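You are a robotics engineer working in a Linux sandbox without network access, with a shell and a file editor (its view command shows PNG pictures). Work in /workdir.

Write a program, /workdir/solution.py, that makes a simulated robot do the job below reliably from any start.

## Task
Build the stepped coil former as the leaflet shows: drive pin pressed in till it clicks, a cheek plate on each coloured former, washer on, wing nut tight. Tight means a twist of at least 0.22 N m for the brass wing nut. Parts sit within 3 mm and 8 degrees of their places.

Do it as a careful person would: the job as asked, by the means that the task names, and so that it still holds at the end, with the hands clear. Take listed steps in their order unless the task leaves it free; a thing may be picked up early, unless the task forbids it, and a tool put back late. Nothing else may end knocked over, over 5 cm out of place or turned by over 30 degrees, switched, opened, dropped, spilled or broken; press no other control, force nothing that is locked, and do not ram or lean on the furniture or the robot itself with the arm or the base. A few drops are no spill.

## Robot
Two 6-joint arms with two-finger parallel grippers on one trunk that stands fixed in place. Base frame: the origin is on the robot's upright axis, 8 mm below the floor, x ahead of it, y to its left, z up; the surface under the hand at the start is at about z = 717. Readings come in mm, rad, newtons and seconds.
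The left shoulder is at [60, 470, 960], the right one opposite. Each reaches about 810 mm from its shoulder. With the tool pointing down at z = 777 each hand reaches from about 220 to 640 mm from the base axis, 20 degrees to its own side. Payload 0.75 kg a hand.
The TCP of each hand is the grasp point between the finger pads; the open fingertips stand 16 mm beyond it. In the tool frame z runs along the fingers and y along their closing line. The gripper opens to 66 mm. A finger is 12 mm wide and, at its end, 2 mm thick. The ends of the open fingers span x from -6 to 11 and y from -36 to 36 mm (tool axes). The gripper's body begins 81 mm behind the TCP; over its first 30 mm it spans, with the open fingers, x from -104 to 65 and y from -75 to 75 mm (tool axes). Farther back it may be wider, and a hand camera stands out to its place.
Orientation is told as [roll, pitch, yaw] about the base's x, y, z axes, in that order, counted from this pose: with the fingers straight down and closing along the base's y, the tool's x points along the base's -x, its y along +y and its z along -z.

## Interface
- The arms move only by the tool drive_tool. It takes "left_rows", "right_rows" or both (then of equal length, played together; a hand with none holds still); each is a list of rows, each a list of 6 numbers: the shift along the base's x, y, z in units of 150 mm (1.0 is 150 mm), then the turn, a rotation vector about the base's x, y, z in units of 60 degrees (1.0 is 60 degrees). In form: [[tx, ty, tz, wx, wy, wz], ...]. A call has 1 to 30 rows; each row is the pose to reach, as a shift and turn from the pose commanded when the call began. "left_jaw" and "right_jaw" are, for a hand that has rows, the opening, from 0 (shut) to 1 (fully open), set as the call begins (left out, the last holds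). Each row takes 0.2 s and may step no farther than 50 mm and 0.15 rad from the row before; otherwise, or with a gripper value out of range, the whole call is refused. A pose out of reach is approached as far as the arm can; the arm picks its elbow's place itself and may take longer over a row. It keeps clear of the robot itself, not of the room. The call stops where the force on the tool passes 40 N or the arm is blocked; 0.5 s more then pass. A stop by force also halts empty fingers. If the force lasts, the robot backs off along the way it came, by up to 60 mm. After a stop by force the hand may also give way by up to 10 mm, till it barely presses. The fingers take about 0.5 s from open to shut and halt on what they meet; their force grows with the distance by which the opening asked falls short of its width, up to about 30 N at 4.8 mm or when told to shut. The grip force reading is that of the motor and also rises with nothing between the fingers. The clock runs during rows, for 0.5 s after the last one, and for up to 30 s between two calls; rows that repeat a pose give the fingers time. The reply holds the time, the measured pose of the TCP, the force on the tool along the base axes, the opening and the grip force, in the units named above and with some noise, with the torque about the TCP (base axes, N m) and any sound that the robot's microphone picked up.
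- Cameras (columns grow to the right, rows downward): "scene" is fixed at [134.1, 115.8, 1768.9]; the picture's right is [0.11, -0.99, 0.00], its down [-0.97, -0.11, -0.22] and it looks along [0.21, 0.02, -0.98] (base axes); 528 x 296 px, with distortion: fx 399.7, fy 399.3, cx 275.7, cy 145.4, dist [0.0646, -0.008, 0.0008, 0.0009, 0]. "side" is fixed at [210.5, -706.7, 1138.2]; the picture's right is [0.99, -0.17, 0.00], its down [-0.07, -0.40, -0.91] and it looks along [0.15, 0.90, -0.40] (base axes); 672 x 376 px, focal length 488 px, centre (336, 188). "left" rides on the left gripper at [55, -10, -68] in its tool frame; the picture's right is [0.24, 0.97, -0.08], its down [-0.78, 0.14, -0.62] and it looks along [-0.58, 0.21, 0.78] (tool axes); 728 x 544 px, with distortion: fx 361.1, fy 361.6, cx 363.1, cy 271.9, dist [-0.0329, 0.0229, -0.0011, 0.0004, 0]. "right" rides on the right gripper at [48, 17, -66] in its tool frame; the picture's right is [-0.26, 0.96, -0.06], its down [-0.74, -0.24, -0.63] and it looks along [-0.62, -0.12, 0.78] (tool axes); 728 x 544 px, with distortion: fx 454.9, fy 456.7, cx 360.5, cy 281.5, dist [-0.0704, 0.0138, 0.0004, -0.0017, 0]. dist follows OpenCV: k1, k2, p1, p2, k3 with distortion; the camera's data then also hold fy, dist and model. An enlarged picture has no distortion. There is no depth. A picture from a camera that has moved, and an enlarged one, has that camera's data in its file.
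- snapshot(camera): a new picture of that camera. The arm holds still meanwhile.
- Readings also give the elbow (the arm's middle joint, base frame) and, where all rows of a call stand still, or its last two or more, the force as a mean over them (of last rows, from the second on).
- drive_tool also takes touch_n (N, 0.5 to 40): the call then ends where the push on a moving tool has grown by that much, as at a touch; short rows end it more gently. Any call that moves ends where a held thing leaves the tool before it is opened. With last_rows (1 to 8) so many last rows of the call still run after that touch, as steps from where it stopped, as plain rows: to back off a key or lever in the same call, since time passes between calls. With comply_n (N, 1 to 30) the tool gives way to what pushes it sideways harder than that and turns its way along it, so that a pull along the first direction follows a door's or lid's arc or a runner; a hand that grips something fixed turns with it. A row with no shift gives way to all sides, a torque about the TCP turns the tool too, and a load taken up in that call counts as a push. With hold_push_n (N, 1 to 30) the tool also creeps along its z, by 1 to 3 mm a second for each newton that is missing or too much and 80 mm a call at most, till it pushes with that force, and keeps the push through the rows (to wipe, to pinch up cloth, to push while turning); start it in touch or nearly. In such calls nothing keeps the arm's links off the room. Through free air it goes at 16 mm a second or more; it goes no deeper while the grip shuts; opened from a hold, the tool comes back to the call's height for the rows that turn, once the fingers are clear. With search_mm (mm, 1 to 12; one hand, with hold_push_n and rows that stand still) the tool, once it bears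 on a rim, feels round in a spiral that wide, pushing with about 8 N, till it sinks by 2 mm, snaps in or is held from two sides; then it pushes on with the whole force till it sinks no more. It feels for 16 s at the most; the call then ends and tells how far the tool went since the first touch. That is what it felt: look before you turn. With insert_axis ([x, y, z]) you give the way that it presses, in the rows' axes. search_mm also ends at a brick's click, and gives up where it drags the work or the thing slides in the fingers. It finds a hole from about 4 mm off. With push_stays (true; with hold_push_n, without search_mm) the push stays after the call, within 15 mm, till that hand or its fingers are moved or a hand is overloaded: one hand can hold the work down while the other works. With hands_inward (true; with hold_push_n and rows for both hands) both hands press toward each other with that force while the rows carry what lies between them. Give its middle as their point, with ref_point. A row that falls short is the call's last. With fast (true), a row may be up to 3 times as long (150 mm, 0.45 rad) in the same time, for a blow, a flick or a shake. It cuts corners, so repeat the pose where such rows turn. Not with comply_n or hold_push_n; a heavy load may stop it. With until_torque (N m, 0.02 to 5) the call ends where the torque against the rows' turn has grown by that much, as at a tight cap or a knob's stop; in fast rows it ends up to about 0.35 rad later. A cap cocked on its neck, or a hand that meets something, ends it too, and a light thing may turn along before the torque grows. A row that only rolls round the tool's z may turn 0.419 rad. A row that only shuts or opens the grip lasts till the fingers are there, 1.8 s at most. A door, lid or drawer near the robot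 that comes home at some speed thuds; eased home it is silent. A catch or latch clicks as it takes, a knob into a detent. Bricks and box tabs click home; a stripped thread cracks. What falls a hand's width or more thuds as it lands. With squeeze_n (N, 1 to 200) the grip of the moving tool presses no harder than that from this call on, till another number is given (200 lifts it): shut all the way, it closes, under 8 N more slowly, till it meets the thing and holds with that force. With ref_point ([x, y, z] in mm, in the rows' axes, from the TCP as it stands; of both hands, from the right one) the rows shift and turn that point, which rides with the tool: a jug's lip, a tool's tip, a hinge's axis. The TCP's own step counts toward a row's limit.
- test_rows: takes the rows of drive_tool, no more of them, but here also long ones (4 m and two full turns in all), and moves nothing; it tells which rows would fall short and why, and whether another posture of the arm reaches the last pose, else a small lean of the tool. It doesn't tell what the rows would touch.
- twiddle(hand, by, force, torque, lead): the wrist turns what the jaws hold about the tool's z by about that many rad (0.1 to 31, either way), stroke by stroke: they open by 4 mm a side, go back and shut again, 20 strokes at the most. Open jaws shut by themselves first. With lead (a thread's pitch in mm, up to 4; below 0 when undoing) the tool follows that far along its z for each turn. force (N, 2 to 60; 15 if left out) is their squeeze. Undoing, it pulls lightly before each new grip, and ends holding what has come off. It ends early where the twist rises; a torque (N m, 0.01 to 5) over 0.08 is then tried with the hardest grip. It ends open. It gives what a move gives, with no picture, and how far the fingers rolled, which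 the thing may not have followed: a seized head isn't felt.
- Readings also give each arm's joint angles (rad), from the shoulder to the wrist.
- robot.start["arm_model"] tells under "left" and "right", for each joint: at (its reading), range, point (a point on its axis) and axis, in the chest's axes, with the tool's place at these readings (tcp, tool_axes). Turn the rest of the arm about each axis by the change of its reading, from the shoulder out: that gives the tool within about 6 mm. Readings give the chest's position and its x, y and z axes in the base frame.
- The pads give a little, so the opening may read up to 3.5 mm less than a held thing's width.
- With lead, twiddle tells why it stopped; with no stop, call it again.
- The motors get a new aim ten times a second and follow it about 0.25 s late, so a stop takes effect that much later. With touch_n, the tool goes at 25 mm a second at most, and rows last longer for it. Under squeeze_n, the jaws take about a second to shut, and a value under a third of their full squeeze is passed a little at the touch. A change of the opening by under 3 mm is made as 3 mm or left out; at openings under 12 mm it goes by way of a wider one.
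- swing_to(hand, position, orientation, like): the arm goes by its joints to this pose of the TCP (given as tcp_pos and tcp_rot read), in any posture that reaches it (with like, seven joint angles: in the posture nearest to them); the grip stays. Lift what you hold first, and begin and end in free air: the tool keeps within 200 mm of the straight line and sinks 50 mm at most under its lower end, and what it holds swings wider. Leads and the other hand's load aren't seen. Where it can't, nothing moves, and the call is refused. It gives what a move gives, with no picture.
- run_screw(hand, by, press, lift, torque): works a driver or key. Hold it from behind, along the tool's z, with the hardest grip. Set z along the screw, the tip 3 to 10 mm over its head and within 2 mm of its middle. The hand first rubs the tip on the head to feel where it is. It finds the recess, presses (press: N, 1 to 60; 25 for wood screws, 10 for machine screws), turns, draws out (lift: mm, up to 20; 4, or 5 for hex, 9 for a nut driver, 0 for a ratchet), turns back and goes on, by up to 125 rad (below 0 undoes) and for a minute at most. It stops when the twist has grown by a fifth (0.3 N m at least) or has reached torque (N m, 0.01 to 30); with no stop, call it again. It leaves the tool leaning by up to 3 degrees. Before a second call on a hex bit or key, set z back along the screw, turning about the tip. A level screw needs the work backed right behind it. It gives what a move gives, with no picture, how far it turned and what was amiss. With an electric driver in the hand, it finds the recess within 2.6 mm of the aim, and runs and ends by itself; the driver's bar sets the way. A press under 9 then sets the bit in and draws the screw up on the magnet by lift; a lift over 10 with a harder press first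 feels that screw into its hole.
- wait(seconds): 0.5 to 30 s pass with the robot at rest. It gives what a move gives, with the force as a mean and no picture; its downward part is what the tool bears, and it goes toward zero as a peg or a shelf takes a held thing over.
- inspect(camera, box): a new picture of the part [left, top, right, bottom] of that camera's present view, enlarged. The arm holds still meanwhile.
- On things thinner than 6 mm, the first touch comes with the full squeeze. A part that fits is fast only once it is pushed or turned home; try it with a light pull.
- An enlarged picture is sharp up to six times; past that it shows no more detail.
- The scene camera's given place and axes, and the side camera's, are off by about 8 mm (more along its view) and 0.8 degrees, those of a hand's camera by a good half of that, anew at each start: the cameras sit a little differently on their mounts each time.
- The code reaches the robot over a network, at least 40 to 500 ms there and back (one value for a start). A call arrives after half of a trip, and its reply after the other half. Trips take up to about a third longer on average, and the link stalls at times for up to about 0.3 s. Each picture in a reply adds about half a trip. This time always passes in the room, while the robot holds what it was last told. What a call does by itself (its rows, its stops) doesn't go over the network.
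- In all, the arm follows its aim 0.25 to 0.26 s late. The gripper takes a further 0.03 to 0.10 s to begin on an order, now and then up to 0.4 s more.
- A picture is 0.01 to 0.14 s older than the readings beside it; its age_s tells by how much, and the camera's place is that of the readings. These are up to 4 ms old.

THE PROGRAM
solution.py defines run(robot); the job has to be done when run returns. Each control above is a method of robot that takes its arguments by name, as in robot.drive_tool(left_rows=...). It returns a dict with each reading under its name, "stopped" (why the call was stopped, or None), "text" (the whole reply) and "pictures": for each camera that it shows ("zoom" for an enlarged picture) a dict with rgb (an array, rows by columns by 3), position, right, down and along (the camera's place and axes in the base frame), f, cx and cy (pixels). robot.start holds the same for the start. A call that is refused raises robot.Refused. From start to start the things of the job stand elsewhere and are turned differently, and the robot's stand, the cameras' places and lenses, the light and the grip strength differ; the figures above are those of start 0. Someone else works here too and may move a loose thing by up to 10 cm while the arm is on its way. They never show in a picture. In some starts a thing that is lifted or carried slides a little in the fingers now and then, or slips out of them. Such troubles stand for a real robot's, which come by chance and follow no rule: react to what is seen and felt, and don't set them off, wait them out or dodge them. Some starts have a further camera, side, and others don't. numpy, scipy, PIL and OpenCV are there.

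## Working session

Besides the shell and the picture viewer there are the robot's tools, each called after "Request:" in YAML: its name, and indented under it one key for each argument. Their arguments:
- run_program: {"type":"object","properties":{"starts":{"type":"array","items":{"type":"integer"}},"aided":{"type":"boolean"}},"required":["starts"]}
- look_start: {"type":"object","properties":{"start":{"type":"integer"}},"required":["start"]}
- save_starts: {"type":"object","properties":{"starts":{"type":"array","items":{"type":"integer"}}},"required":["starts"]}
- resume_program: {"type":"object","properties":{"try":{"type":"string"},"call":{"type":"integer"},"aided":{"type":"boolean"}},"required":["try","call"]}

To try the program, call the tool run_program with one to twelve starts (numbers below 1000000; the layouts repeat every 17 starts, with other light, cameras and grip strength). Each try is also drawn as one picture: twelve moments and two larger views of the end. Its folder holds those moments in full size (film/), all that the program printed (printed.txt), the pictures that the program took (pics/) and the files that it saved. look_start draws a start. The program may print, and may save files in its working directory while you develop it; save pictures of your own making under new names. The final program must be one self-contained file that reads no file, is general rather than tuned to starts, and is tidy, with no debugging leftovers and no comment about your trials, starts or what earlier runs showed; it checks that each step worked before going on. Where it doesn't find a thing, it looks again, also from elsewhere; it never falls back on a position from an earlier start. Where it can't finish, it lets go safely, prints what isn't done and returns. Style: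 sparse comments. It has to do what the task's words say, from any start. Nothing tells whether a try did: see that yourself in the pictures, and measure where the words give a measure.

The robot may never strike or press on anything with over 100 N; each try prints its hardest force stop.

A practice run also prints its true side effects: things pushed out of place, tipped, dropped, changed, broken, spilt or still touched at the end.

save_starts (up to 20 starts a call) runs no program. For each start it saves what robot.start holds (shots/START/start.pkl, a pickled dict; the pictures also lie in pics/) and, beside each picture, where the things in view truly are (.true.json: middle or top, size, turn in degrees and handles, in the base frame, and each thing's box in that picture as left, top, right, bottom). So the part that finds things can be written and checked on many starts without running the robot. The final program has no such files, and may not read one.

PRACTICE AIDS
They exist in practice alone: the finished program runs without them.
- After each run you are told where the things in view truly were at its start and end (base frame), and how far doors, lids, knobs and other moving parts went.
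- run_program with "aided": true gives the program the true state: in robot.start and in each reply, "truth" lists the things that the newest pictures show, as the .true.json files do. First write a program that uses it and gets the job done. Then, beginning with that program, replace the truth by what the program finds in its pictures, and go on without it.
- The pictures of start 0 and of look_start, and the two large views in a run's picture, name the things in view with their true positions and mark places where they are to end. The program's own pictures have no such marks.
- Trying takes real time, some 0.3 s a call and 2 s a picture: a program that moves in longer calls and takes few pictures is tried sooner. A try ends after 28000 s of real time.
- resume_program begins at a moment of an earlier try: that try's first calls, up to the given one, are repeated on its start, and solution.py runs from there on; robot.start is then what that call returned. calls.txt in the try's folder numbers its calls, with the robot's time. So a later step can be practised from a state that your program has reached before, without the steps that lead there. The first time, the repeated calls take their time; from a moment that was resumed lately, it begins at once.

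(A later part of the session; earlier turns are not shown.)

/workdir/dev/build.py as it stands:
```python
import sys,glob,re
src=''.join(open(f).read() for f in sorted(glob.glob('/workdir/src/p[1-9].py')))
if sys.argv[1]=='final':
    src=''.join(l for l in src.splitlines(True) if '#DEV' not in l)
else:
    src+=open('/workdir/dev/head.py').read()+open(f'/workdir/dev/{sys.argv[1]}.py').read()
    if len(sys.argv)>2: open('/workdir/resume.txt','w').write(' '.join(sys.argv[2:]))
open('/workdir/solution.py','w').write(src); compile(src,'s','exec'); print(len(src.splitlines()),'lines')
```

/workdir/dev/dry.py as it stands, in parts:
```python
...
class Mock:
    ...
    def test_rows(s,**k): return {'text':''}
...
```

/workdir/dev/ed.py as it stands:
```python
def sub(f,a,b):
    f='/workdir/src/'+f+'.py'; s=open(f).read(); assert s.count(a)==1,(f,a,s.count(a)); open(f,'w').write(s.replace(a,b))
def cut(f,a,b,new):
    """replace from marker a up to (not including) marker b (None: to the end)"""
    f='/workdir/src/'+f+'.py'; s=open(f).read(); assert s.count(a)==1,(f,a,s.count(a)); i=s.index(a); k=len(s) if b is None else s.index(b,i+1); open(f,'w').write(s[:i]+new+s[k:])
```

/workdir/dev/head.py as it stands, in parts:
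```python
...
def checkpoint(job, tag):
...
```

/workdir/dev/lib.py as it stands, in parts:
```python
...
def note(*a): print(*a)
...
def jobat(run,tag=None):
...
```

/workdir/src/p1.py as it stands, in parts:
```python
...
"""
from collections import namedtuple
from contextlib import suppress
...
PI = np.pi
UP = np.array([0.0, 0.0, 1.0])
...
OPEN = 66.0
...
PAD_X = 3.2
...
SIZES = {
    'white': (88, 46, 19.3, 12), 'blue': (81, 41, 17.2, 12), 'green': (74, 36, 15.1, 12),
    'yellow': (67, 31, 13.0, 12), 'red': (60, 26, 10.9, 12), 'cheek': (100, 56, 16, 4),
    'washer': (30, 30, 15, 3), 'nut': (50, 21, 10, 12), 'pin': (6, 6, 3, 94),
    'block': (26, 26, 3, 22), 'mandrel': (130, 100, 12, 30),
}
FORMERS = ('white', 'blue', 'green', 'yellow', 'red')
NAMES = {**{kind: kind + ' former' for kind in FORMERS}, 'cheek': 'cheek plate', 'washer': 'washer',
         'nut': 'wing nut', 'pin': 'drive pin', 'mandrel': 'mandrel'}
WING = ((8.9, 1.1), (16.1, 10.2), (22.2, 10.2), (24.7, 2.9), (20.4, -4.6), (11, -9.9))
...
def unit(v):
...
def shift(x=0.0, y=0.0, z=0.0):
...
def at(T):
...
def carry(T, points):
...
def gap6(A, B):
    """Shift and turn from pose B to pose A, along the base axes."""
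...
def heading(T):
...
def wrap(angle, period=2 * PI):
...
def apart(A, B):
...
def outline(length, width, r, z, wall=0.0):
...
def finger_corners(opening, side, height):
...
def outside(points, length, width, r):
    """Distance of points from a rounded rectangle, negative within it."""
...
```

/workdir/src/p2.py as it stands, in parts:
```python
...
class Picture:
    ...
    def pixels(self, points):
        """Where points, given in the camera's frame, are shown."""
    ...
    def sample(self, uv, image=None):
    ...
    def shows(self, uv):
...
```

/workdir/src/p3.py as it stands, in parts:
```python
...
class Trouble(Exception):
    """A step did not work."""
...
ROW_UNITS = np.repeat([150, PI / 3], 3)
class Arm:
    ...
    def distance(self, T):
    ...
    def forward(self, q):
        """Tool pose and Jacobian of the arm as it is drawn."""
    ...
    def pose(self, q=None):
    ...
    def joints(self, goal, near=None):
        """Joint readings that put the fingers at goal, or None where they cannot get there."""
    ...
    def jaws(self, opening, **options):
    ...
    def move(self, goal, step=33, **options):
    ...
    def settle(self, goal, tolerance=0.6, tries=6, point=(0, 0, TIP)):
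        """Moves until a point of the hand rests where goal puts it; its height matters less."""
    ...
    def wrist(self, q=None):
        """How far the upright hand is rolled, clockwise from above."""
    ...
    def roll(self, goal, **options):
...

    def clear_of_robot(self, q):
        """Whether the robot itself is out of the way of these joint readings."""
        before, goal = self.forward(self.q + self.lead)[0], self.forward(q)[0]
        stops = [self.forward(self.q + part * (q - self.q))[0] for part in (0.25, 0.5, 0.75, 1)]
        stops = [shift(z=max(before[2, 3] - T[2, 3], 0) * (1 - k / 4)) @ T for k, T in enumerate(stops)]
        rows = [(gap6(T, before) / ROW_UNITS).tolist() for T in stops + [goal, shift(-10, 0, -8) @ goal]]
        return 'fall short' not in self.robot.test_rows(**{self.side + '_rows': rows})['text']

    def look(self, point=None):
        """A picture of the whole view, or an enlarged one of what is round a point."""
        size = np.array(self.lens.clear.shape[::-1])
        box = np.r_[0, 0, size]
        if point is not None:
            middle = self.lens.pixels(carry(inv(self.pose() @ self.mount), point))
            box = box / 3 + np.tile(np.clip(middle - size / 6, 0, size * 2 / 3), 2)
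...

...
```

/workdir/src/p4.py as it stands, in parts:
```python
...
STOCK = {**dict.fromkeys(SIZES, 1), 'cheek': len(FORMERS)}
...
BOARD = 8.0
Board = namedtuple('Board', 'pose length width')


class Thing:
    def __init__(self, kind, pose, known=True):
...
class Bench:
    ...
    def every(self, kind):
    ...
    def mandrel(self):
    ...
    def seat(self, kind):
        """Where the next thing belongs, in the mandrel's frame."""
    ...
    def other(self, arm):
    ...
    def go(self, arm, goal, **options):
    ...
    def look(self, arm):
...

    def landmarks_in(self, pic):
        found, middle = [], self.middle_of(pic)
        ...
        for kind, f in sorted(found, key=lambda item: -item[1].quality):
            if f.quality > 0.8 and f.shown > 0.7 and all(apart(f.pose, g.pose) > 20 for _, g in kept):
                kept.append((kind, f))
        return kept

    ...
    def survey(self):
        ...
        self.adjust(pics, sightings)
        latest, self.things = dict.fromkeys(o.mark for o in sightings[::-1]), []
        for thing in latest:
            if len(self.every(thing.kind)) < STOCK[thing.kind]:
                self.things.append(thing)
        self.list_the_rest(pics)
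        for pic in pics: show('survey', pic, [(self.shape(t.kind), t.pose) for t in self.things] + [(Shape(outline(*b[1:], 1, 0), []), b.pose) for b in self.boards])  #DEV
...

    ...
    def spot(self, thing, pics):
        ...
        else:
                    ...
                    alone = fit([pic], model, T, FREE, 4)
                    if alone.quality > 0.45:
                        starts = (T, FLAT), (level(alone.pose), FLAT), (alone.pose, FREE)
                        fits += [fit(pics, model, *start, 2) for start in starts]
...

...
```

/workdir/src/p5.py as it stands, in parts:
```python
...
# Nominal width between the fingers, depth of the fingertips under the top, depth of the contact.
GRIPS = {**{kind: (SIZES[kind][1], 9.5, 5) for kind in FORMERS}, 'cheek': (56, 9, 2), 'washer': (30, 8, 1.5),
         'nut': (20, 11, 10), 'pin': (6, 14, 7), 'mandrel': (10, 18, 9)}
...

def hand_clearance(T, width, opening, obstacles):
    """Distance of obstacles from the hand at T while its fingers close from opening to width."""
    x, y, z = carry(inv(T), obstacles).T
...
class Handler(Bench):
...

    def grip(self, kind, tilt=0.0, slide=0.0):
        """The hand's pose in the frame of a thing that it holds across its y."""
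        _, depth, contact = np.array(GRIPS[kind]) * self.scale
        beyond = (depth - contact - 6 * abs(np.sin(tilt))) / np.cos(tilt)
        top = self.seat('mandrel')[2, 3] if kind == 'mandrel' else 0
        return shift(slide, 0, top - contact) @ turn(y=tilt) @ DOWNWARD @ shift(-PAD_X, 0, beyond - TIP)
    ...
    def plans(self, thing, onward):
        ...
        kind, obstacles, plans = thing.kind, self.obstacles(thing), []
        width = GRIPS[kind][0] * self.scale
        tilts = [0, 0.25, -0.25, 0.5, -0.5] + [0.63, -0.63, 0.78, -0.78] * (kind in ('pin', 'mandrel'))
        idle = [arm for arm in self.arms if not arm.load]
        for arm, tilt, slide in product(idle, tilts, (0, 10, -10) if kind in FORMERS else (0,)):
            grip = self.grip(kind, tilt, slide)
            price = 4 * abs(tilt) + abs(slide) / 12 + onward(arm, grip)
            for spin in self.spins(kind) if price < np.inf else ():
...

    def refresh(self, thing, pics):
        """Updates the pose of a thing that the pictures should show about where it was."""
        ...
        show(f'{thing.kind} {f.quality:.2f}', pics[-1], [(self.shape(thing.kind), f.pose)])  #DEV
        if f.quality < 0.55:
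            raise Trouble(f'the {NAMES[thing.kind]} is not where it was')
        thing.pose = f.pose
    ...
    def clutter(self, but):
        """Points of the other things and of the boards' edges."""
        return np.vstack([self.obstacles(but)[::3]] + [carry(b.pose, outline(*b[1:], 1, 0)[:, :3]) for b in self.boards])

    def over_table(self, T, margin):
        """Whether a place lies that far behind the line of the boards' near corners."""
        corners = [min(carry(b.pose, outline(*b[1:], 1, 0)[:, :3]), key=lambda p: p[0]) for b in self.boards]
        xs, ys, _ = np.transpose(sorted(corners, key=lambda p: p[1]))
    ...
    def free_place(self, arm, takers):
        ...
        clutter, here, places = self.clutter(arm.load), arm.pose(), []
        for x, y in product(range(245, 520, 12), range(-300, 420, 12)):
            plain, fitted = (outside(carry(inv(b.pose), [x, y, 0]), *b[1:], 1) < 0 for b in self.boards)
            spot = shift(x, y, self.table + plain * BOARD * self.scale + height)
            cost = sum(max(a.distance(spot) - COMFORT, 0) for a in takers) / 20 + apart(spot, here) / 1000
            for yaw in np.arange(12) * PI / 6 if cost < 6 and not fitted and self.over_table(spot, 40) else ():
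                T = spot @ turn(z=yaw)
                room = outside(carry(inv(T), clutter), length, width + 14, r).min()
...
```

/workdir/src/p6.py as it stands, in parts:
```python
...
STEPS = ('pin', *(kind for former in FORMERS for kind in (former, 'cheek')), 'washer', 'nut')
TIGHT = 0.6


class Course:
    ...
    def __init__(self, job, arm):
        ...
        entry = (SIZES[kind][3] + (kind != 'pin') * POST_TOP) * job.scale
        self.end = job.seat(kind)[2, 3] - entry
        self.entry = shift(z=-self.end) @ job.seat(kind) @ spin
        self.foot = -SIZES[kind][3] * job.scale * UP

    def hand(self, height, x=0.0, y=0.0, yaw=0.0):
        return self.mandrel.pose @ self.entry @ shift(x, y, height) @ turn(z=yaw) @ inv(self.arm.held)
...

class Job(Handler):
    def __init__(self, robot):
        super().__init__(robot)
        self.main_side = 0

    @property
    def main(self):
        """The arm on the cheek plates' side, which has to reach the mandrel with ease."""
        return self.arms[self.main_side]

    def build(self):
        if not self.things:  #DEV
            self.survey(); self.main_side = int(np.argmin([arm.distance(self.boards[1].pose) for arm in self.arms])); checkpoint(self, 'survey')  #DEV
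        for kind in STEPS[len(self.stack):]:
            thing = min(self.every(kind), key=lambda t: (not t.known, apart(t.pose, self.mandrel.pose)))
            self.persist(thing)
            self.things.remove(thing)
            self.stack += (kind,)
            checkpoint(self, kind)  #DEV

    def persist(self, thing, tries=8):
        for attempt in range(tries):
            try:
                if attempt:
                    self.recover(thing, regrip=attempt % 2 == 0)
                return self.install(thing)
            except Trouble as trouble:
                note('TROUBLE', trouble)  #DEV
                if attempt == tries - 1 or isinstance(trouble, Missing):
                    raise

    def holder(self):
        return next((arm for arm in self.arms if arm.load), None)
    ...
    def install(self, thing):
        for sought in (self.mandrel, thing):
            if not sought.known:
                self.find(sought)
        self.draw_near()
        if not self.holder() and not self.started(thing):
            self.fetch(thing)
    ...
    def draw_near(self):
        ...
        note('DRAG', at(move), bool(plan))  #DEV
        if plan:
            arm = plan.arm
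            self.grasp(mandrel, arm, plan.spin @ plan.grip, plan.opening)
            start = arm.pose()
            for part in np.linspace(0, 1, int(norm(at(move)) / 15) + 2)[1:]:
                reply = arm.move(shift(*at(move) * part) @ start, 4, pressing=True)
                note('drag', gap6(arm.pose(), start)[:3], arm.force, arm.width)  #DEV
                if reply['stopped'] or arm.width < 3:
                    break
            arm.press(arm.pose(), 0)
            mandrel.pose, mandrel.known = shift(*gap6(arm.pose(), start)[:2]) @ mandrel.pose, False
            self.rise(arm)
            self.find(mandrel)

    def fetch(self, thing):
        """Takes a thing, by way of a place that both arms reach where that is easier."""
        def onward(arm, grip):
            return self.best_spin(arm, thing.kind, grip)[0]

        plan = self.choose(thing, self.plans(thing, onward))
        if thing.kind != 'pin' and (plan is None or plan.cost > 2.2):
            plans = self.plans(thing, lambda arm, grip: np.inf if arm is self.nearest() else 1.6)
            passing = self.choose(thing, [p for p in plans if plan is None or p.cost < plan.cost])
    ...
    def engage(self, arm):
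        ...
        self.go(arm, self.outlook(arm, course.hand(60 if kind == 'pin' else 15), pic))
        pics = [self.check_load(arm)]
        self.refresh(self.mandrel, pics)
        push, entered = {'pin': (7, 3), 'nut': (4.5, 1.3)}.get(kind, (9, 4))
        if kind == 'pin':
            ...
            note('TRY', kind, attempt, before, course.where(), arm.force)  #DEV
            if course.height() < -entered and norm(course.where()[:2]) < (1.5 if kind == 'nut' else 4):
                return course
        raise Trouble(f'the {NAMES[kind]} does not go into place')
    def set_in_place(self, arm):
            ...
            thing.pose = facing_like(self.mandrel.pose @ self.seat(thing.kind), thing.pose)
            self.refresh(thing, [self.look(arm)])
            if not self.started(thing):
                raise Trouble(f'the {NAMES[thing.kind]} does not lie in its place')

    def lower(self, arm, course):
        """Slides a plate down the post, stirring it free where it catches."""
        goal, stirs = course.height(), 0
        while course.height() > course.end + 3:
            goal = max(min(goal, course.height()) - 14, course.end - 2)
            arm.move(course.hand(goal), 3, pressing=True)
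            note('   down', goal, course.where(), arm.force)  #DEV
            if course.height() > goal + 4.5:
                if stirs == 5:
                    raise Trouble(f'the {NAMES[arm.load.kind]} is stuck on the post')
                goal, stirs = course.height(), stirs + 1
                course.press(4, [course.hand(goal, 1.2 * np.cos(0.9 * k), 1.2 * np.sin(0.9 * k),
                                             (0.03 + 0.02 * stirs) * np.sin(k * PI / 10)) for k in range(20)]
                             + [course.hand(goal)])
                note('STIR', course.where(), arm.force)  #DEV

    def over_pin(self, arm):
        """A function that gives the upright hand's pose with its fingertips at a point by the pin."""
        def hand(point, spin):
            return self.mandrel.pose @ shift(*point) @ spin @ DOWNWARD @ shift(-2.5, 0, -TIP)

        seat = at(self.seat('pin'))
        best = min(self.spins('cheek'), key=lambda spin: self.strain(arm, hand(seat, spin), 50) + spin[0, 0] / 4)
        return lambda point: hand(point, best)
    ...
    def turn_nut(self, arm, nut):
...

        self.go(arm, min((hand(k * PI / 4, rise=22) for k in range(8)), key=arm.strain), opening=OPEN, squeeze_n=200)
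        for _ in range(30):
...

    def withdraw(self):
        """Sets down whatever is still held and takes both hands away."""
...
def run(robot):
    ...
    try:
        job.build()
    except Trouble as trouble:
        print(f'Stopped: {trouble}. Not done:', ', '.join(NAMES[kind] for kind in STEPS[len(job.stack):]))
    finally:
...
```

```bash
cd /workdir && sed -n 405,413p runs/031_start8/calls.txt | cut -c1-600; python3 - <<'E'
import json,glob,numpy as np
for k in range(17):
    th={(t['name'],tuple(t.get('centre',[0]))):t for f in glob.glob(f'/workdir/shots/{k}/pics/*.true.json') for t in json.load(open(f))['things']}.values()
    print(k,[(t['name'][:14],[int(v) for v in t['centre'][:2]]) for t in th if 'centre' in t and t['name'].split()[0] not in ('white','blue','green','yellow','red','brown','wide','drive','brass')])
print([(t['name'],t.get('size')) for t in th])
E
```

```text
405 762.7 s drive_tool
406 764.0 s drive_tool
407 767.2 s drive_tool
408 767.3 s inspect
409 767.5 s test_rows
410 767.6 s test_rows
411 767.6 s test_rows
412 773.7 s drive_tool
413 775.0 s drive_tool
0 [('mandrel foot', [371, 133]), ('former board', [337, -76]), ('cheek board', [303, 412])]
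1 [('mandrel foot', [371, 20]), ('former board', [300, -247]), ('cotton thread', [677, -293])]
2 [('mandrel foot', [431, 135]), ('former board', [344, -108]), ('cheek board', [365, 419])]
3 [('mandrel foot', [456, 36]), ('former board', [381, -227]), ('cheek board', [335, 292])]
4 [('mandrel foot', [371, 167]), ('coil former le', [687, 160]), ('former board', [378, -88])]
5 [('mandrel foot', [514, 4]), ('former board', [407, -235]), ('cheek board', [391, 290])]
6 [('mandrel foot', [357, 19]), ('former board', [302, -231]), ('coil former le', [650, -46])]
7 [('mandrel foot', [488, 38]), ('former board', [357, -197]), ('cheek board', [399, 272])]
8 [('mandrel foot', [358, 235]), ('former board', [385, -28]), ('cheek board', [314, 473])]
9 [('mandrel foot', [435, 139]), ('former board', [353, -73]), ('cheek board', [385, 454])]
10 [('mandrel foot', [343, 194]), ('former board', [351, -37]), ('cheek board', [293, 487])]
11 [('mandrel foot', [448, 113]), ('former board', [349, -103]), ('cheek board', [376, 376])]
12 [('mandrel foot', [393, -32]), ('former board', [309, -272]), ('cheek board', [363, 224])]
13 [('mandrel foot', [371, 163]), ('former board', [373, -61]), ('cheek board', [286, 446])]
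14 [('mandrel foot', [340, 129]), ('former board', [319, -97]), ('coil former le', [667, 119])]
15 [('mandrel foot', [471, 150]), ('former board', [358, -66]), ('cheek board', [350, 444])]
16 [('mandrel foot', [384, 43]), ('former board', [336, -213]), ('cheek board', [339, 297])]
[('mandrel foot', [128.0, 98.0, 124.0]), ('white former', [87.0, 45.0, 12.0]), ('brown cheek plate', [98.0, 55.0, 4.0]), ('blue former', [80.0, 40.0, 12.0]), ('brown cheek plate', [98.0, 55.0, 4.0]), ('green former', [73.0, 35.0, 12.0]), ('brown cheek plate', [98.0, 55.0, 4.0]), ('yellow former', [66.0, 31.0, 12.0]), ('brown cheek plate', [98.0, 55.0, 4.0]), ('red former', [59.0, 26.0, 12.0]), ('brown cheek plate', [98.0, 55.0, 4.0]), ('wide washer', [30.0, 30.0, 3.0]), ('drive pin', [6.0, 6.0, 93.0]), ('brass wing nut', [49.0, 21.0, 22.0]), ('former board', [266.0, 246.0, 30.0]), ('cheek board', [279.0, 248.0, 16.0])]
```

View /workdir/start0/pics/000_scene.png

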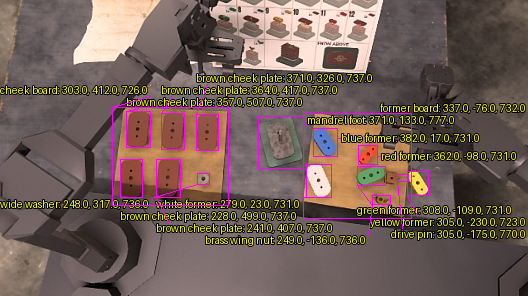

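```bash
cd /workdir/dev && cat > w7.py <<'E'
from lib import *
j=jobat('031_start8','yellow')
th=min(j.every('cheek'), key=lambda t: (not t.known, apart(t.pose, j.mandrel.pose)))
print(at(th.pose))
P=j.plans(th,lambda arm,grip: j.best_spin(arm,'cheek',grip)[0])
for p in P[:18:3]:
    a=p.arm; T=th.pose@p.spin@p.grip; q=a.joints(T); print(round(p.cost,2),a.side,a.q,q)
    before=a.forward(a.q+a.lead)[0]
    print(np.array([gap6(a.forward(a.q+part*(q-a.q))[0],before) for part in (.25,.5,.75,1)]))
E
python3 w7.py; grep -h -m3 -B1 -A3 "fall short" ../runs/*/printed.txt ../runs/*/notes.txt | cut -c1-500 | head -20
```

```text
[360.28 577.74 729.27]
0.89 left [ 0.59  0.34  1.74  0.19  1.26 -2.75] [-0.35  0.45  2.22  0.07  0.45 -0.24]
[[  42.49   87.05  -51.25    0.15   -0.      0.86]
 [  58.71  180.43  -91.3     0.27    0.02    1.71]
 [  46.31  271.05 -125.92    0.34    0.08    2.57]
 [   9.2   349.59 -154.56   -0.29   -0.17   -2.83]]
1.46 left [ 0.59  0.34  1.74  0.19  1.26 -2.75] [-0.32  0.56  2.01 -0.    0.79 -0.15]
[[  40.79   86.41  -47.87    0.21    0.04    0.85]
 [  57.02  177.92  -86.76    0.4     0.08    1.69]
 [  46.44  266.99 -122.81    0.58    0.14    2.52]
 [  12.18  345.46 -155.76   -0.64   -0.19   -2.78]]
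2.5 left [ 0.59  0.34  1.74  0.19  1.26 -2.75] [-0.29  0.7   1.79 -0.03  1.12 -0.12]
[[  40.     84.66  -46.67    0.25    0.08    0.83]
 [  56.79  174.58  -85.48    0.52    0.14    1.65]
 [  47.61  263.19 -122.65    0.81    0.2     2.44]
 [  14.56  342.88 -157.9    -0.99   -0.19   -2.68]]
chest axes: [[1.0, 0.0, 0.0], [0.0, 1.0, 0.0], [0.0, 0.0, 1.0]]
right hand would fall short: row 3, 4 (row 3: joint 6 at its end (1 is at the shoulder); short by 2.0 mm and 0.628 rad; no clear posture reaches the last pose from here)
--
0 745 230 right hand would fall short: row 3 (row 3: the arm would meet the robot's body; short by 13.0 mm and 0.0 rad; no clear posture reaches the last pose from here; it does with the tool turned by [-0.192, 0.192, 0.0] rad about the base axes)
0 790 190 right hand would fall short: row 3 (row 3: the arm would meet the robot's body; short by 24.0 mm and 0.0 rad; no clear posture reaches the last pose from here; it does with the tool turned by [0.0, 0.262, 0.0] rad about the base axes)
1.57 745 240 right hand would fall short: row 3 (row 3: the arm would meet the robot's body; short by 11.0 mm and 0.0 rad; no clear posture reaches the last pose from here; it does with the tool turned by [-0.192, 0.192, 0.0] rad about the base axes)
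1.57 790 220 right hand would fall short: row 3 (row 3: the arm would meet the robot's body; short by 25.0 mm and 0.0 rad; no clear posture reaches the last pose from here; it does with the tool turned by [0.0, 0.262, 0.0] rad about the base axes)
-1.57 745 240 right hand would fall short: row 3 (row 3: the arm would meet the robot's body; short by 11.0 mm and 0.0 rad; no clear posture reaches the last pose from here; it does with the tool turned by [0.0, 0.262, 0.0] rad about the base axes)
-1.57 790 220 right hand would fall short: row 3 (row 3: the arm would meet the robot's body; short by 25.0 mm and 0.0 rad; no clear posture reaches the last pose from here; it does with the tool turned by [0.0, 0.262, 0.0] rad about the base axes)
```

```bash
cd /workdir/dev && cp -r ../src ../src_031 && python3 - <<'E'
from ed import *
# test rows unwrapped
cut('p3','    def clear_of_robot(self, q):','    def look(self, point=None):','''    def clear_of_robot(self, q):
        """Whether the robot itself is out of the way of these joint readings."""
        before, goal = self.forward(self.q + self.lead)[0], self.forward(q)[0]
        stops = [self.forward(self.q + part * (q - self.q))[0] for part in (0.25, 0.5, 0.75, 1)]
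        stops = [shift(z=max(before[2, 3] - T[2, 3], 0) * (1 - k / 4)) @ T for k, T in enumerate(stops)]
        rows = np.array([gap6(T, before) for T in stops + [goal, shift(-10, 0, -8) @ goal]])
        for last, row in zip(rows[:, 3:], rows[1:, 3:]):
            if norm(row - last) > PI:
                row -= 2 * PI * unit(row)
        text = self.robot.test_rows(**{self.side + '_rows': (rows / ROW_UNITS).tolist()})['text']
        if 'fall short' in text: note('REFUSED', at(goal), text[text.index('fall short'):][:150])  #DEV
        return 'fall short' not in text

''')
# colours
sub('p1',"FORMERS = ('white', 'blue', 'green', 'yellow', 'red')\n","FORMERS = ('white', 'blue', 'green', 'yellow', 'red')\nHUES = {'red': 0, 'yellow': 48, 'green': 130, 'blue': 220}\n")
sub('p4','''    def landmarks_in(self, pic):''','''    def right_colour(self, kind, pic, T):
        """Whether a former seen at T has its own colour; the formers differ little in size."""
        if kind not in FORMERS:
            return True
        uv = pic.pixels(carry(inv(pic.cam) @ T, self.hull(kind) * [0.72, 0.72, 0]))
        if not pic.shows(uv).any():
            return False
        rgb = np.median(pic.sample(uv[None, pic.shows(uv)], pic.rgb), 1, keepdims=True)
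        hue, saturation, _ = cv2.cvtColor(rgb / 255, cv2.COLOR_RGB2HSV)[0, 0]
        return kind == ('white' if saturation < 0.28 else min(HUES, key=lambda k: abs(wrap(hue - HUES[k], 360))))

    def landmarks_in(self, pic):''')
sub('p4','''            if f.quality > 0.8 and f.shown > 0.7 and all(apart(f.pose, g.pose) > 20 for _, g in kept):
                kept.append((kind, f))
''','''            alone = all(apart(f.pose, g.pose) > 20 for _, g in kept)
            if alone and f.quality > 0.8 and f.shown > 0.7 and self.right_colour(kind, pic, f.pose):
                kept.append((kind, f))
''')
sub('p4','''        latest, self.things = dict.fromkeys(o.mark for o in sightings[::-1]), []
        for thing in latest:
            if len(self.every(thing.kind)) < STOCK[thing.kind]:
                self.things.append(thing)
''','''        counts, self.things = Counter(o.mark for o in reversed(sightings)), []
        for thing, count in counts.items():
            mistaken = any(n > count and apart(other.pose, thing.pose) < 20 for other, n in counts.items())
            if not mistaken and len(self.every(thing.kind)) < STOCK[thing.kind]:
                self.things.append(thing)
''')
sub('p1','from collections import namedtuple','from collections import Counter, namedtuple')
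sub('p4','''                    if alone.quality > 0.45:
''','''                    if alone.quality > 0.45 and self.right_colour(kind, pic, alone.pose):
''')
# grips
sub('p5',"'washer': (30, 8, 1.5)","'washer': (30, 7, 1.5)")
sub('p5','''    def grip(self, kind, tilt=0.0, slide=0.0):
        """The hand's pose in the frame of a thing that it holds across its y."""
        _, depth, contact = np.array(GRIPS[kind]) * self.scale
        beyond = (depth - contact - 6 * abs(np.sin(tilt))) / np.cos(tilt)
''','''    def floor(self, T):
        """The height of the board or table under a place."""
        on_board = any(outside(carry(inv(b.pose), at(T)), *b[1:], 1) < 0 for b in self.boards)
        return self.table + on_board * BOARD * self.scale

    def grip(self, kind, tilt=0.0, slide=0.0, room=np.inf):
        """The hand's pose in the frame of a thing that it holds across its y."""
        _, depth, contact = np.array(GRIPS[kind]) * self.scale
        beyond = (min(depth, room) - contact - 6 * abs(np.sin(tilt))) / np.cos(tilt)
''')
sub('p5','''        width = GRIPS[kind][0] * self.scale
        tilts''','''        width = GRIPS[kind][0] * self.scale
        room = max(thing.pose[2, 3] - self.floor(thing.pose), SIZES[kind][3] * self.scale) + 1
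        tilts''')
sub('p5','grip = self.grip(kind, tilt, slide)\n','grip = self.grip(kind, tilt, slide, room)\n')
sub('p5','range(245, 520, 12)','range(245, 480, 12)')
sub('p5','''            plain, fitted = (outside(carry(inv(b.pose), [x, y, 0]), *b[1:], 1) < 0 for b in self.boards)
            spot = shift(x, y, self.table + plain * BOARD * self.scale + height)
''','''            spot = shift(x, y, self.floor(shift(x, y)) + height)
''')
sub('p5','''            for yaw in np.arange(12) * PI / 6 if cost < 6 and not fitted and self.over_table(spot, 40) else ():
''','''            if cost > 6 or self.boards[1].bears(spot) or not self.over_table(spot, 40):
                continue
            for yaw in np.arange(12) * PI / 6:
''')
sub('p5','''        on_board = any(outside(carry(inv(b.pose), at(T)), *b[1:], 1) < 0 for b in self.boards)
        return self.table + on_board * BOARD * self.scale
''','''        return self.table + any(board.bears(T) for board in self.boards) * BOARD * self.scale
''')
sub('p4',"Board = namedtuple('Board', 'pose length width')\n\n\nclass Thing:",'''

class Board(namedtuple('Board', 'pose length width')):
    def rim(self):
        return carry(self.pose, outline(self.length, self.width, 1, 0)[:, :3])

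    def bears(self, T):
        return outside(at(inv(self.pose) @ T), self.length, self.width, 1) < 0


class Thing:''')
sub('p5',"[carry(b.pose, outline(*b[1:], 1, 0)[:, :3]) for b in self.boards])","[board.rim() for board in self.boards])")
sub('p5',"[min(carry(b.pose, outline(*b[1:], 1, 0)[:, :3]), key=lambda p: p[0]) for b in self.boards]","[min(board.rim(), key=lambda p: p[0]) for board in self.boards]")
sub('p5','def refresh(self, thing, pics):','def refresh(self, thing, pics, least=0.55):')
sub('p5','''        if f.quality < 0.55:
            raise Trouble(f'the {NAMES[thing.kind]} is not where''','''        if f.quality < least:
            raise Trouble(f'the {NAMES[thing.kind]} is not where''')
# course
sub('p6','''        self.end = job.seat(kind)[2, 3] - entry
        self.entry = shift(z=-self.end) @ job.seat(kind) @ spin
''','''        home = job.seat(kind)[2, 3] - entry
        self.entry = shift(z=-home) @ job.seat(kind) @ spin
        self.foot = -SIZES[kind][3] * job.scale * UP
        overhang = self.foot[2] - carry(inv(arm.held), finger_corners(arm.width, 1, 0))[:, 2].min()
        self.end = home + (kind != 'cheek') * max(overhang, 0)
''')
sub('p6','''        self.foot = -SIZES[kind][3] * job.scale * UP

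    def hand''','''
    def hand''')
sub('p6','TIGHT = 0.6\n','TIGHT = 0.4\n')
cut('p6','class Job(Handler):','    def holder(self):','''class Job(Handler):
    @property
    def main(self):
        """The arm on the cheek plates' side, which has to reach the mandrel with ease."""
        return min(self.arms, key=lambda arm: arm.distance(self.boards[1].pose))

    def build(self):
        for kind in STEPS[len(self.stack):]:
            thing = min(self.every(kind), key=lambda t: (not t.known, apart(t.pose, self.mandrel.pose)))
            self.persist(thing)
            self.things.remove(thing)
            self.stack += (kind,)
            checkpoint(self, kind)  #DEV

    def persist(self, thing, tries=8):
        for attempt in range(tries):
            try:
                if attempt:
                    self.recover(thing, regrip=attempt % 2 == 0)
                for sought in (self.mandrel, thing):
                    if not sought.known:
                        self.find(sought)
                if attempt or not self.stack:
                    self.draw_near()
                return self.install(thing)
            except Trouble as trouble:
                note('TROUBLE', trouble)  #DEV
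                if attempt == tries - 1 or isinstance(trouble, Missing):
                    raise

''')
sub('p6','''        for sought in (self.mandrel, thing):
            if not sought.known:
                self.find(sought)
        self.draw_near()
        if not self.holder()''','''        if not self.holder()''')
cut('p6','''        if plan:
            arm = plan.arm
            self.grasp(mandrel''','    def fetch(self, thing):','''        if plan:
            self.drag(plan, at(move))

    def drag(self, plan, way):
        """Pulls the mandrel along, leading it by as much as the soft arm trails."""
        arm, mandrel = plan.arm, self.mandrel
        self.grasp(mandrel, arm, plan.spin @ plan.grip, plan.opening)
        start, lag = arm.pose(), np.zeros(3)
        for part in [*np.linspace(0, 1, int(norm(way) / 15) + 2)[1:], 1, 1]:
            aim = shift(*part * way + lag) @ start
            reply = arm.move(aim, 5, pressing=True)
            note('drag', gap6(arm.pose(), start)[:3], lag, arm.force, arm.width)  #DEV
            if reply['stopped'] or arm.width < 3 or apart(arm.pose(), shift(*way) @ start) < 4:
                break
            lag = (at(aim) - at(arm.pose())) * [1, 1, 0]
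            lag = unit(lag) * min(norm(lag), 45)
        arm.press(arm.pose(), 0)
        mandrel.pose, mandrel.known = shift(*gap6(arm.pose(), start)[:2]) @ mandrel.pose, False
        self.rise(arm)
        self.find(mandrel)

''')
sub('p6','''        pics = [self.check_load(arm)]
        self.refresh(self.mandrel, pics)
''','''        self.refresh(self.mandrel, [self.check_load(arm)])
''')
sub('p6','''            if course.height() < -entered and norm(course.where()[:2]) < (1.5 if kind == 'nut' else 4):
''','''            depth = -course.height()
            if depth > entered and norm(course.where()[:2]) < min(depth, 4):
''')
sub('p6','''            self.refresh(thing, [self.look(arm)])
            if not self.started''','''            self.refresh(thing, [self.look(arm)], 0.42)
            if not self.started''')
cut('p6','    def lower(self, arm, course):','    def over_pin(self, arm):','''    def lower(self, arm, course):
        """Slides a plate down the post; where it catches, stirs it or lifts it and aims anew."""
        goal, catches = course.height(), 0
        while course.height() > course.end + 3:
            goal = max(min(goal, course.height()) - 14, course.end - 2)
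            arm.move(course.hand(goal), 3, pressing=True)
            note('   down', goal, course.where(), arm.force)  #DEV
            if course.height() < max(goal + 4.5, course.end + 3):
                continue
            goal, catches = course.height(), catches + 1
            if catches > 5:
                raise Trouble(f'the {NAMES[arm.load.kind]} is stuck on the post')
            if catches % 2:
                sway = 0.03 + 0.02 * catches
                stir = [(1.2 * np.cos(0.9 * k), 1.2 * np.sin(0.9 * k), sway * np.sin(k * PI / 10)) for k in range(20)]
                course.press(4, [course.hand(goal, *aside) for aside in stir + [()]])
            else:
                arm.move(course.hand(goal + 7), 3, pressing=True)
                self.check_load(arm)
                arm.settle(course.hand(goal + 3), 0.5, 3, carry(arm.held, course.foot))
            note('STIR', catches, course.where(), arm.force)  #DEV

''')
cut('p6','''        self.go(arm, min((hand(k * PI / 4, rise=22)''','    def withdraw(self):','''        def risen():
            """The twists felt so far, less the wrist's own friction."""
            return np.array(twists) - np.percentile(twists, 35)

        def tight():
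            return len(twists) > 3 and (risen()[-1] > TIGHT or min(risen()[-3:]) > 0.7 * TIGHT)

        twists = []
        self.go(arm, min((hand(k * PI / 4, rise=22) for k in range(8)), key=arm.strain), opening=OPEN, squeeze_n=200)
        for _ in range(30):
            loose = self.see_nut(arm, nut) > 1.9
            start = (yaw_at(-2.7) - heading(nut.pose)) % PI - 2.7
            arm.roll(start)
            arm.settle(hand(yaw_at(start), 0 if loose else PAD_X), 0.8, 4)
            arm.jaws(28 * self.scale)
            if loose:
                arm.roll(min(start + 4.3, 2.75), until_torque=0.3)
                note('stroke', start, arm.wrist(), arm.twist, gap6(arm.pose(), hand(0))[:3], arm.width)  #DEV
            while not loose and arm.wrist() < 2.5 and not tight():
                step = 0.12 if twists and max(risen()) > 0.11 else 0.25
                arm.move(hand(yaw_at(arm.wrist() + step), PAD_X))
                twists.append(arm.twist)
                note('   twist', arm.wrist(), arm.twist, gap6(arm.pose(), hand(yaw_at(arm.wrist()), PAD_X))[:3], arm.width, arm.force)  #DEV
            arm.roll(arm.wrist() - 0.15)
            arm.jaws(OPEN)
            if tight():
                note('TIGHT', risen()[-5:])  #DEV
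                if self.see_nut(arm, nut) > 1.2:
                    raise Trouble('the wing nut binds above the washer')
                return
        raise Trouble('the wing nut does not get tight')

''')
sub('p6','''    try:
        job.build()
''','''    try:
        job.survey()
        job.build()
''')
E
cat > full.py <<'E'
def main(j):
    try:
        if not j.things: j.survey(); checkpoint(j, 'survey')
        j.build(); note('DONE'); print('DONE')
    finally: j.withdraw()
E
cd .. && python3 dev/build.py full && time python3 dev/dry.py 3 8; grep -E "TROUBLE|DRAG|Error|DONE|TIGHT" /tmp/notes.txt
```

```text
1681 lines
DONE
3 [520] [860.1000000000007]
DONE
8 [577] [914.1000000000009]
2 DRAG [-115.91  -31.06    0.  ] True
73 TROUBLE the drive pin has not clicked
516 TIGHT [0. 0. 0. 0. 1.]
517 DONE
45 TROUBLE the drive pin has not clicked
572 TIGHT [0. 0. 0. 0. 1.]
573 DONE
real	1m23.782s
user	1m23.362s
sys	0m0.534s
```

Request:
run_program:
  starts: [2,5,6,35,38,41]

```text
start 2: the program ran to its end; ended at 546 s after 183 calls; force stops 0; side effects: none; picture: runs/032_start2/film.png
truly, at the start (base frame, mm): mandrel foot middle [431.0, 135.0, 766.0], turned -161.0 degrees; white former middle [309.0, -35.0, 721.0], turned -101.0 degrees; brown cheek plate middle [435.0, 495.0, 726.0], turned -8.0 degrees; blue former middle [425.0, -35.0, 721.0], turned 23.0 degrees; brown cheek plate middle [423.0, 411.0, 726.0], turned -8.0 degrees; green former middle [322.0, -131.0, 721.0], turned 87.0 degrees; brown cheek plate middle [411.0, 327.0, 726.0], turned -8.0 degrees; yellow former middle [360.0, -225.0, 721.0], turned -3.0 degrees; brown cheek plate middle [317.0, 515.0, 726.0], turned -5.0 degrees; red former middle [379.0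, -111.0, 721.0], turned -122.0 degrees; brown cheek plate middle [304.0, 431.0, 726.0], turned 157.0 degrees; wide washer middle [293.0, 342.0, 726.0], turned -89.0 degrees; drive pin middle [308.0, -202.0, 759.0], turned 127.0 degrees; brass wing nut middle [280.0, -209.0, 725.0], turned 79.0 degrees; former board middle [344.0, -108.0, 722.0], turned -97.0 degrees; cheek board middle [365.0, 419.0, 716.0], turned -98.0 degrees
truly, at the end (base frame, mm): mandrel foot middle [431.0, 135.0, 766.0], turned -161.0 degrees; white former middle [309.0, -35.0, 721.0], turned -101.0 degrees; brown cheek plate middle [435.0, 495.0, 726.0], turned -8.0 degrees; blue former middle [425.0, -35.0, 721.0], turned 23.0 degrees; brown cheek plate middle [423.0, 411.0, 726.0], turned -8.0 degrees; green former middle [322.0, -131.0, 721.0], turned 87.0 degrees; brown cheek plate middle [411.0, 327.0, 726.0], turned -8.0 degrees; yellow former middle [360.0, -225.0, 721.0], turned -3.0 degrees; brown cheek plate middle [317.0, 515.0, 726.0], turned -5.0 degrees; red former middle [379.0, -111.0, 721.0], turned -122.0 degrees; brown cheek plate middle [304.0, 431.0, 726.0], turned 157.0 degrees; wide washer middle [293.0, 342.0, 726.0], turned -89.0 degrees; drive pin middle [308.0, -202.0, 759.0], turned 127.0 degrees; brass wing nut middle [280.0, -209.0, 725.0], turned 79.0 degrees; cheek board middle [365.0, 419.0, 716.0], turned -98.0 degrees; copper wire middle [665.0, 484.0, 716.0]
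^^^^
  File "solution.py", line 1313, in install
    self.fetch(thing)
    ~~~~~~~~~~^^^^^^^
  File "solution.py", line 1403, in fetch
    self.take(thing, plan)
    ~~~~~~~~~^^^^^^^^^^^^^
  File "solution.py", line 1135, in take
    self.grasp(thing, arm, plan.grip, plan.opening)
    ~~~~~~~~~~^^^^^^^^^^^^^^^^^^^^^^^^^^^^^^^^^^^^^
  File "solution.py", line 1120, in grasp
    self.refresh(thing, pics)
    ~~~~~~~~~~~~^^^^^^^^^^^^^
  File "solution.py", line 1108, in refresh
    raise Trouble(f'the {NAMES[thing.kind]} is not where it was')
<run_path>.Trouble: the drive pin is not where it was

start 5: the program ran to its end; ended at 1487 s after 725 calls; force stops 0; side effects: none; picture: runs/032_start5/film.png
truly, at the start (base frame, mm): mandrel foot middle [514.0, 4.0, 765.0], turned -131.0 degrees; white former middle [368.0, -150.0, 716.0], turned 132.0 degrees; brown cheek plate middle [464.0, 365.0, 721.0], turned -9.0 degrees; blue former middle [495.0, -154.0, 716.0], turned -123.0 degrees; brown cheek plate middle [451.0, 281.0, 721.0], turned -9.0 degrees; green former middle [340.0, -239.0, 716.0], turned -71.0 degrees; brown cheek plate middle [438.0, 197.0, 721.0], turned -9.0 degrees; yellow former middle [455.0, -334.0, 716.0], turned 37.0 degrees; brown cheek plate middle [343.0, 384.0, 721.0], turned -9.0 degrees; red former middle [468.0, -242.0, 716.0], turned 3.0 degrees; brown cheek plate middle [326.0, 302.0, 721.0], turned -161.0 degrees; wide washer middle [317.0, 217.0, 720.0], turned -80.0 degrees; drive pin middle [369.0, -295.0, 757.0], turned 99.0 degrees; brass wing nut middle [370.0, -355.0, 721.0], turned 1.0 degrees; former board middle [407.0, -235.0, 717.0], turned -96.0 degrees; cheek board middle [391.0, 290.0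, 711.0], turned -99.0 degrees
truly, at the end (base frame, mm): mandrel foot middle [350.0, -6.0, 765.0], turned -138.0 degrees; white former middle [350.0, -6.0, 738.0], turned 42.0 degrees; brown cheek plate middle [350.0, -5.0, 793.0], turned -139.0 degrees; blue former middle [350.0, -5.0, 754.0], turned -138.0 degrees; brown cheek plate middle [350.0, -5.0, 762.0], turned 42.0 degrees; green former middle [350.0, -5.0, 770.0], turned -138.0 degrees; brown cheek plate middle [350.0, -5.0, 746.0], turned 42.0 degrees; yellow former middle [350.0, -5.0, 786.0], turned 42.0 degrees; brown cheek plate middle [350.0, -5.0, 809.0], turned 42.0 degrees; red former middle [350.0, -5.0, 801.0], turned 41.0 degrees; brown cheek plate middle [350.0, -5.0, 778.0], turned -138.0 degrees; wide washer middle [350.0, -5.0, 813.0], turned 46.0 degrees; drive pin middle [335.0, -19.0, 765.0], turned 120.0 degrees; brass wing nut middle [350.0, -6.0, 825.0], turned -115.0 degrees; cheek board middle [391.0, 290.0, 711.0], turned -99.0 degrees; former board middle [407.0, -235.0, 717.0], turned -96.0 degrees
DONE

start 6: the program ran to its end; ended at 1769 s after 798 calls; force stops 0; side effects: none; picture: runs/032_start6/film.png
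truly, at the start (base frame, mm): mandrel foot middle [357.0, 19.0, 771.0], turned -92.0 degrees; white former middle [299.0, -100.0, 724.0], turned 89.0 degrees; brown cheek plate middle [360.0, 350.0, 728.0], turned -1.0 degrees; blue former middle [382.0, -117.0, 724.0], turned -115.0 degrees; brown cheek plate middle [358.0, 256.0, 728.0], turned -1.0 degrees; green former middle [258.0, -235.0, 724.0], turned -119.0 degrees; brown cheek plate middle [357.0, 162.0, 728.0], turned -1.0 degrees; yellow former middle [267.0, -380.0, 721.0], turned -90.0 degrees; brown cheek plate middle [240.0, 349.0, 728.0], turned -14.0 degrees; red former middle [341.0, -245.0, 724.0], turned -161.0 degrees; brown cheek plate middle [240.0, 261.0, 728.0], turned 175.0 degrees; wide washer middle [236.0, 163.0, 727.0], turned -92.0 degrees; drive pin middle [235.0, -319.0, 764.0], turned 154.0 degrees; brass wing nut middle [352.0, -182.0, 729.0], turned -27.0 degrees; former board middle [302.0, -231.0, 725.0], turned -98.0 degrees; coil former leaflet middle [650.0, -46.0, 844.0], turned -91.0 degrees
truly, at the end (base frame, mm): mandrel foot middle [357.0, 19.0, 771.0], turned -92.0 degrees; white former middle [357.0, 19.0, 745.0], turned -92.0 degrees; brown cheek plate middle [358.0, 19.0, 800.0], turned -92.0 degrees; blue former middle [357.0, 19.0, 761.0], turned 88.0 degrees; brown cheek plate middle [357.0, 19.0, 769.0], turned -92.0 degrees; green former middle [357.0, 19.0, 776.0], turned 88.0 degrees; brown cheek plate middle [357.0, 19.0, 753.0], turned -92.0 degrees; yellow former middle [357.0, 19.0, 792.0], turned 87.0 degrees; brown cheek plate middle [357.0, 19.0, 815.0], turned 87.0 degrees; red former middle [358.0, 19.0, 808.0], turned 88.0 degrees; brown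 cheek plate middle [357.0, 19.0, 784.0], turned -92.0 degrees; wide washer middle [357.0, 19.0, 819.0], turned -165.0 degrees; drive pin middle [357.0, 0.0, 772.0], turned -166.0 degrees; brass wing nut middle [357.0, 19.0, 831.0], turned 163.0 degrees; cheek board middle [298.0, 257.0, 718.0], turned -91.0 degrees; former board middle [302.0, -231.0, 725.0], turned -98.0 degrees
DONE

start 35: the program ran to its end; ended at 1729 s after 777 calls; force stops 0; side effects: none; picture: runs/032_start35/film.png
truly, at the start (base frame, mm): mandrel foot middle [371.0, 20.0, 772.0], turned 25.0 degrees; white former middle [260.0, -163.0, 727.0], turned 10.0 degrees; brown cheek plate middle [364.0, 360.0, 732.0], turned 3.0 degrees; blue former middle [268.0, -267.0, 727.0], turned 78.0 degrees; brown cheek plate middle [368.0, 274.0, 732.0], turned 3.0 degrees; green former middle [347.0, -181.0, 727.0], turned 23.0 degrees; brown cheek plate middle [372.0, 188.0, 732.0], turned 3.0 degrees; yellow former middle [352.0, -341.0, 727.0], turned 130.0 degrees; brown cheek plate middle [240.0, 356.0, 732.0], turned 10.0 degrees; red former middle [386.0, -259.0, 727.0], turned 63.0 degrees; brown cheek plate middle [242.0, 264.0, 732.0], turned 167.0 degrees; wide washer middle [245.0, 182.0, 731.0], turned 111.0 degrees; drive pin middle [247.0, -316.0, 765.0], turned 88.0 degrees; brass wing nut middle [196.0, -320.0, 731.0], turned -179.0 degrees; former board middle [300.0, -247.0, 728.0], turned -92.0 degrees; coil former leaflet middle [648.0, -65.0, 847.0], turned -93.0 degrees
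truly, at the end (base frame, mm): mandrel foot middle [338.0, 2.0, 772.0], turned 18.0 degrees; white former middle [339.0, 3.0, 747.0], turned 18.0 degrees; brown cheek plate middle [339.0, 3.0, 798.0], turned 18.0 degrees; blue former middle [338.0, 2.0, 762.0], turned 18.0 degrees; brown cheek plate middle [339.0, 2.0, 769.0], turned 18.0 degrees; green former middle [339.0, 3.0, 776.0], turned 18.0 degrees; brown cheek plate middle [339.0, 3.0, 754.0], turned 18.0 degrees; yellow former middle [338.0, 2.0, 791.0], turned -162.0 degrees; brown cheek plate middle [338.0, 3.0, 813.0], turned 17.0 degrees; red former middle [339.0, 3.0, 806.0], turned 18.0 degrees; brown cheek plate middle [339.0, 3.0, 784.0], turned -162.0 degrees; wide washer middle [339.0, 3.0, 817.0], turned 140.0 degrees; drive pin middle [356.0, 8.0, 772.0], turned -119.0 degrees; brass wing nut middle [196.0, -320.0, 731.0], turned -179.0 degrees; cheek board middle [311.0, 264.0, 722.0], turned -89.0 degrees; former board middle [300.0, -247.0, 728.0], turned -92.0 degrees
^^^^^^^^^^^^^^^^^^^^^^^^^^^^^^^^^^^^^^^^^^^^^^^^^^^^^^^^^^^^
  File "solution.py", line 1680, in main
    j.build(); note('DONE'); print('DONE')
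    ~~~~~~~^^
  File "solution.py", line 1268, in build
    self.persist(thing)
    ~~~~~~~~~~~~^^^^^^^
  File "solution.py", line 1283, in persist
    return self.install(thing)
           ~~~~~~~~~~~~^^^^^^^
  File "solution.py", line 1313, in install
    self.fetch(thing)
    ~~~~~~~~~~^^^^^^^
  File "solution.py", line 1402, in fetch
    raise Trouble(f'the {NAMES[thing.kind]} cannot be reached')
<run_path>.Trouble: the wing nut cannot be reached

start 38: the program ran to its end; ended at 584 s after 187 calls; force stops 0; side effects: none; picture: runs/032_start38/film.png
truly, at the start (base frame, mm): mandrel foot middle [371.0, 167.0, 769.0], turned -147.0 degrees; white former middle [397.0, -6.0, 721.0], turned -172.0 degrees; brown cheek plate middle [348.0, 529.0, 724.0], turned 6.0 degrees; blue former middle [298.0, -30.0, 721.0], turned 135.0 degrees; brown cheek plate middle [357.0, 445.0, 724.0], turned 6.0 degrees; green former middle [329.0, -105.0, 721.0], turned 157.0 degrees; brown cheek plate middle [366.0, 361.0, 724.0], turned 6.0 degrees; yellow former middle [424.0, -209.0, 721.0], turned -78.0 degrees; brown cheek plate middle [231.0, 518.0, 724.0], turned -169.0 degrees; red former middle [429.0, -73.0, 721.0], turned 153.0 degrees; brown cheek plate middle [243.0, 436.0, 724.0], turned -179.0 degrees; wide washer middle [248.0, 348.0, 723.0], turned -84.0 degrees; drive pin middle [370.0, -203.0, 761.0], turned 128.0 degrees; brass wing nut middle [309.0, -185.0, 726.0], turned 114.0 degrees; former board middle [378.0, -88.0, 722.0], turned -74.0 degrees; cheek board middle [299.0, 439.0, 714.0], turned -84.0 degrees
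truly, at the end (base frame, mm): mandrel foot middle [371.0, 167.0, 769.0], turned -147.0 degrees; white former middle [397.0, -6.0, 721.0], turned -172.0 degrees; brown cheek plate middle [348.0, 529.0, 724.0], turned 6.0 degrees; blue former middle [298.0, -30.0, 721.0], turned 135.0 degrees; brown cheek plate middle [357.0, 445.0, 724.0], turned 6.0 degrees; green former middle [329.0, -105.0, 721.0], turned 157.0 degrees; brown cheek plate middle [366.0, 361.0, 724.0], turned 6.0 degrees; yellow former middle [424.0, -209.0, 721.0], turned -78.0 degrees; brown cheek plate middle [231.0, 518.0, 724.0], turned -169.0 degrees; red former middle [429.0, -73.0, 721.0], turned 153.0 degrees; brown cheek plate middle [243.0, 436.0, 724.0], turned -179.0 degrees; wide washer middle [248.0, 348.0, 723.0], turned -84.0 degrees; drive pin middle [370.0, -203.0, 761.0], turned 128.0 degrees; brass wing nut middle [309.0, -185.0, 726.0], turned 114.0 degrees; cheek board middle [299.0, 439.0, 714.0], turned -84.0 degrees; copper wire middle [569.0, 582.0, 715.0]
^^^^
  File "solution.py", line 1313, in install
    self.fetch(thing)
    ~~~~~~~~~~^^^^^^^
  File "solution.py", line 1403, in fetch
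    self.take(thing, plan)
    ~~~~~~~~~^^^^^^^^^^^^^
  File "solution.py", line 1135, in take
    self.grasp(thing, arm, plan.grip, plan.opening)
    ~~~~~~~~~~^^^^^^^^^^^^^^^^^^^^^^^^^^^^^^^^^^^^^
  File "solution.py", line 1120, in grasp
    self.refresh(thing, pics)
    ~~~~~~~~~~~~^^^^^^^^^^^^^
  File "solution.py", line 1108, in refresh
    raise Trouble(f'the {NAMES[thing.kind]} is not where it was')
<run_path>.Trouble: the drive pin is not where it was

start 41: the program ran to its end; ended at 1839 s after 774 calls; force stops 0; side effects: none; picture: runs/032_start41/film.png
truly, at the start (base frame, mm): mandrel foot middle [488.0, 38.0, 772.0], turned 30.0 degrees; white former middle [425.0, -136.0, 724.0], turned 170.0 degrees; brown cheek plate middle [466.0, 355.0, 730.0], turned -5.0 degrees; blue former middle [304.0, -89.0, 724.0], turned -37.0 degrees; brown cheek plate middle [458.0, 266.0, 730.0], turned -5.0 degrees; green former middle [323.0, -362.0, 716.0], turned 171.0 degrees; brown cheek plate middle [450.0, 177.0, 730.0], turned -5.0 degrees; yellow former middle [337.0, -225.0, 724.0], turned -152.0 degrees; brown cheek plate middle [349.0, 362.0, 730.0], turned 155.0 degrees; red former middle [422.0, -223.0, 724.0], turned 113.0 degrees; brown cheek plate middle [337.0, 280.0, 730.0], turned 174.0 degrees; wide washer middle [329.0, 188.0, 729.0], turned 114.0 degrees; drive pin middle [333.0, -263.0, 764.0], turned -62.0 degrees; brass wing nut middle [251.0, -279.0, 729.0], turned -67.0 degrees; former board middle [357.0, -197.0, 725.0], turned -95.0 degrees; cotton thread middle [744.0, -288.0, 711.0]
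truly, at the end (base frame, mm): mandrel foot middle [338.0, 15.0, 772.0], turned 70.0 degrees; white former middle [339.0, 15.0, 746.0], turned -110.0 degrees; brown cheek plate middle [339.0, 15.0, 816.0], turned -109.0 degrees; blue former middle [338.0, 15.0, 761.0], turned 71.0 degrees; brown cheek plate middle [339.0, 15.0, 785.0], turned -109.0 degrees; green former middle [339.0, 15.0, 777.0], turned -109.0 degrees; brown cheek plate middle [338.0, 14.0, 753.0], turned -109.0 degrees; yellow former middle [339.0, 15.0, 793.0], turned -109.0 degrees; brown cheek plate middle [338.0, 15.0, 800.0], turned 71.0 degrees; red former middle [339.0, 15.0, 808.0], turned 71.0 degrees; brown cheek plate middle [339.0, 15.0, 769.0], turned 71.0 degrees; wide washer middle [338.0, 15.0, 819.0], turned 91.0 degrees; drive pin middle [345.0, 33.0, 772.0], turned 7.0 degrees; brass wing nut middle [338.0, 15.0, 832.0], turned -176.0 degrees; cheek board middle [398.0, 271.0, 719.0], turned -95.0 degrees; former board middle [357.0, -197.0, 725.0], turned -95.0 degrees
DONE
```

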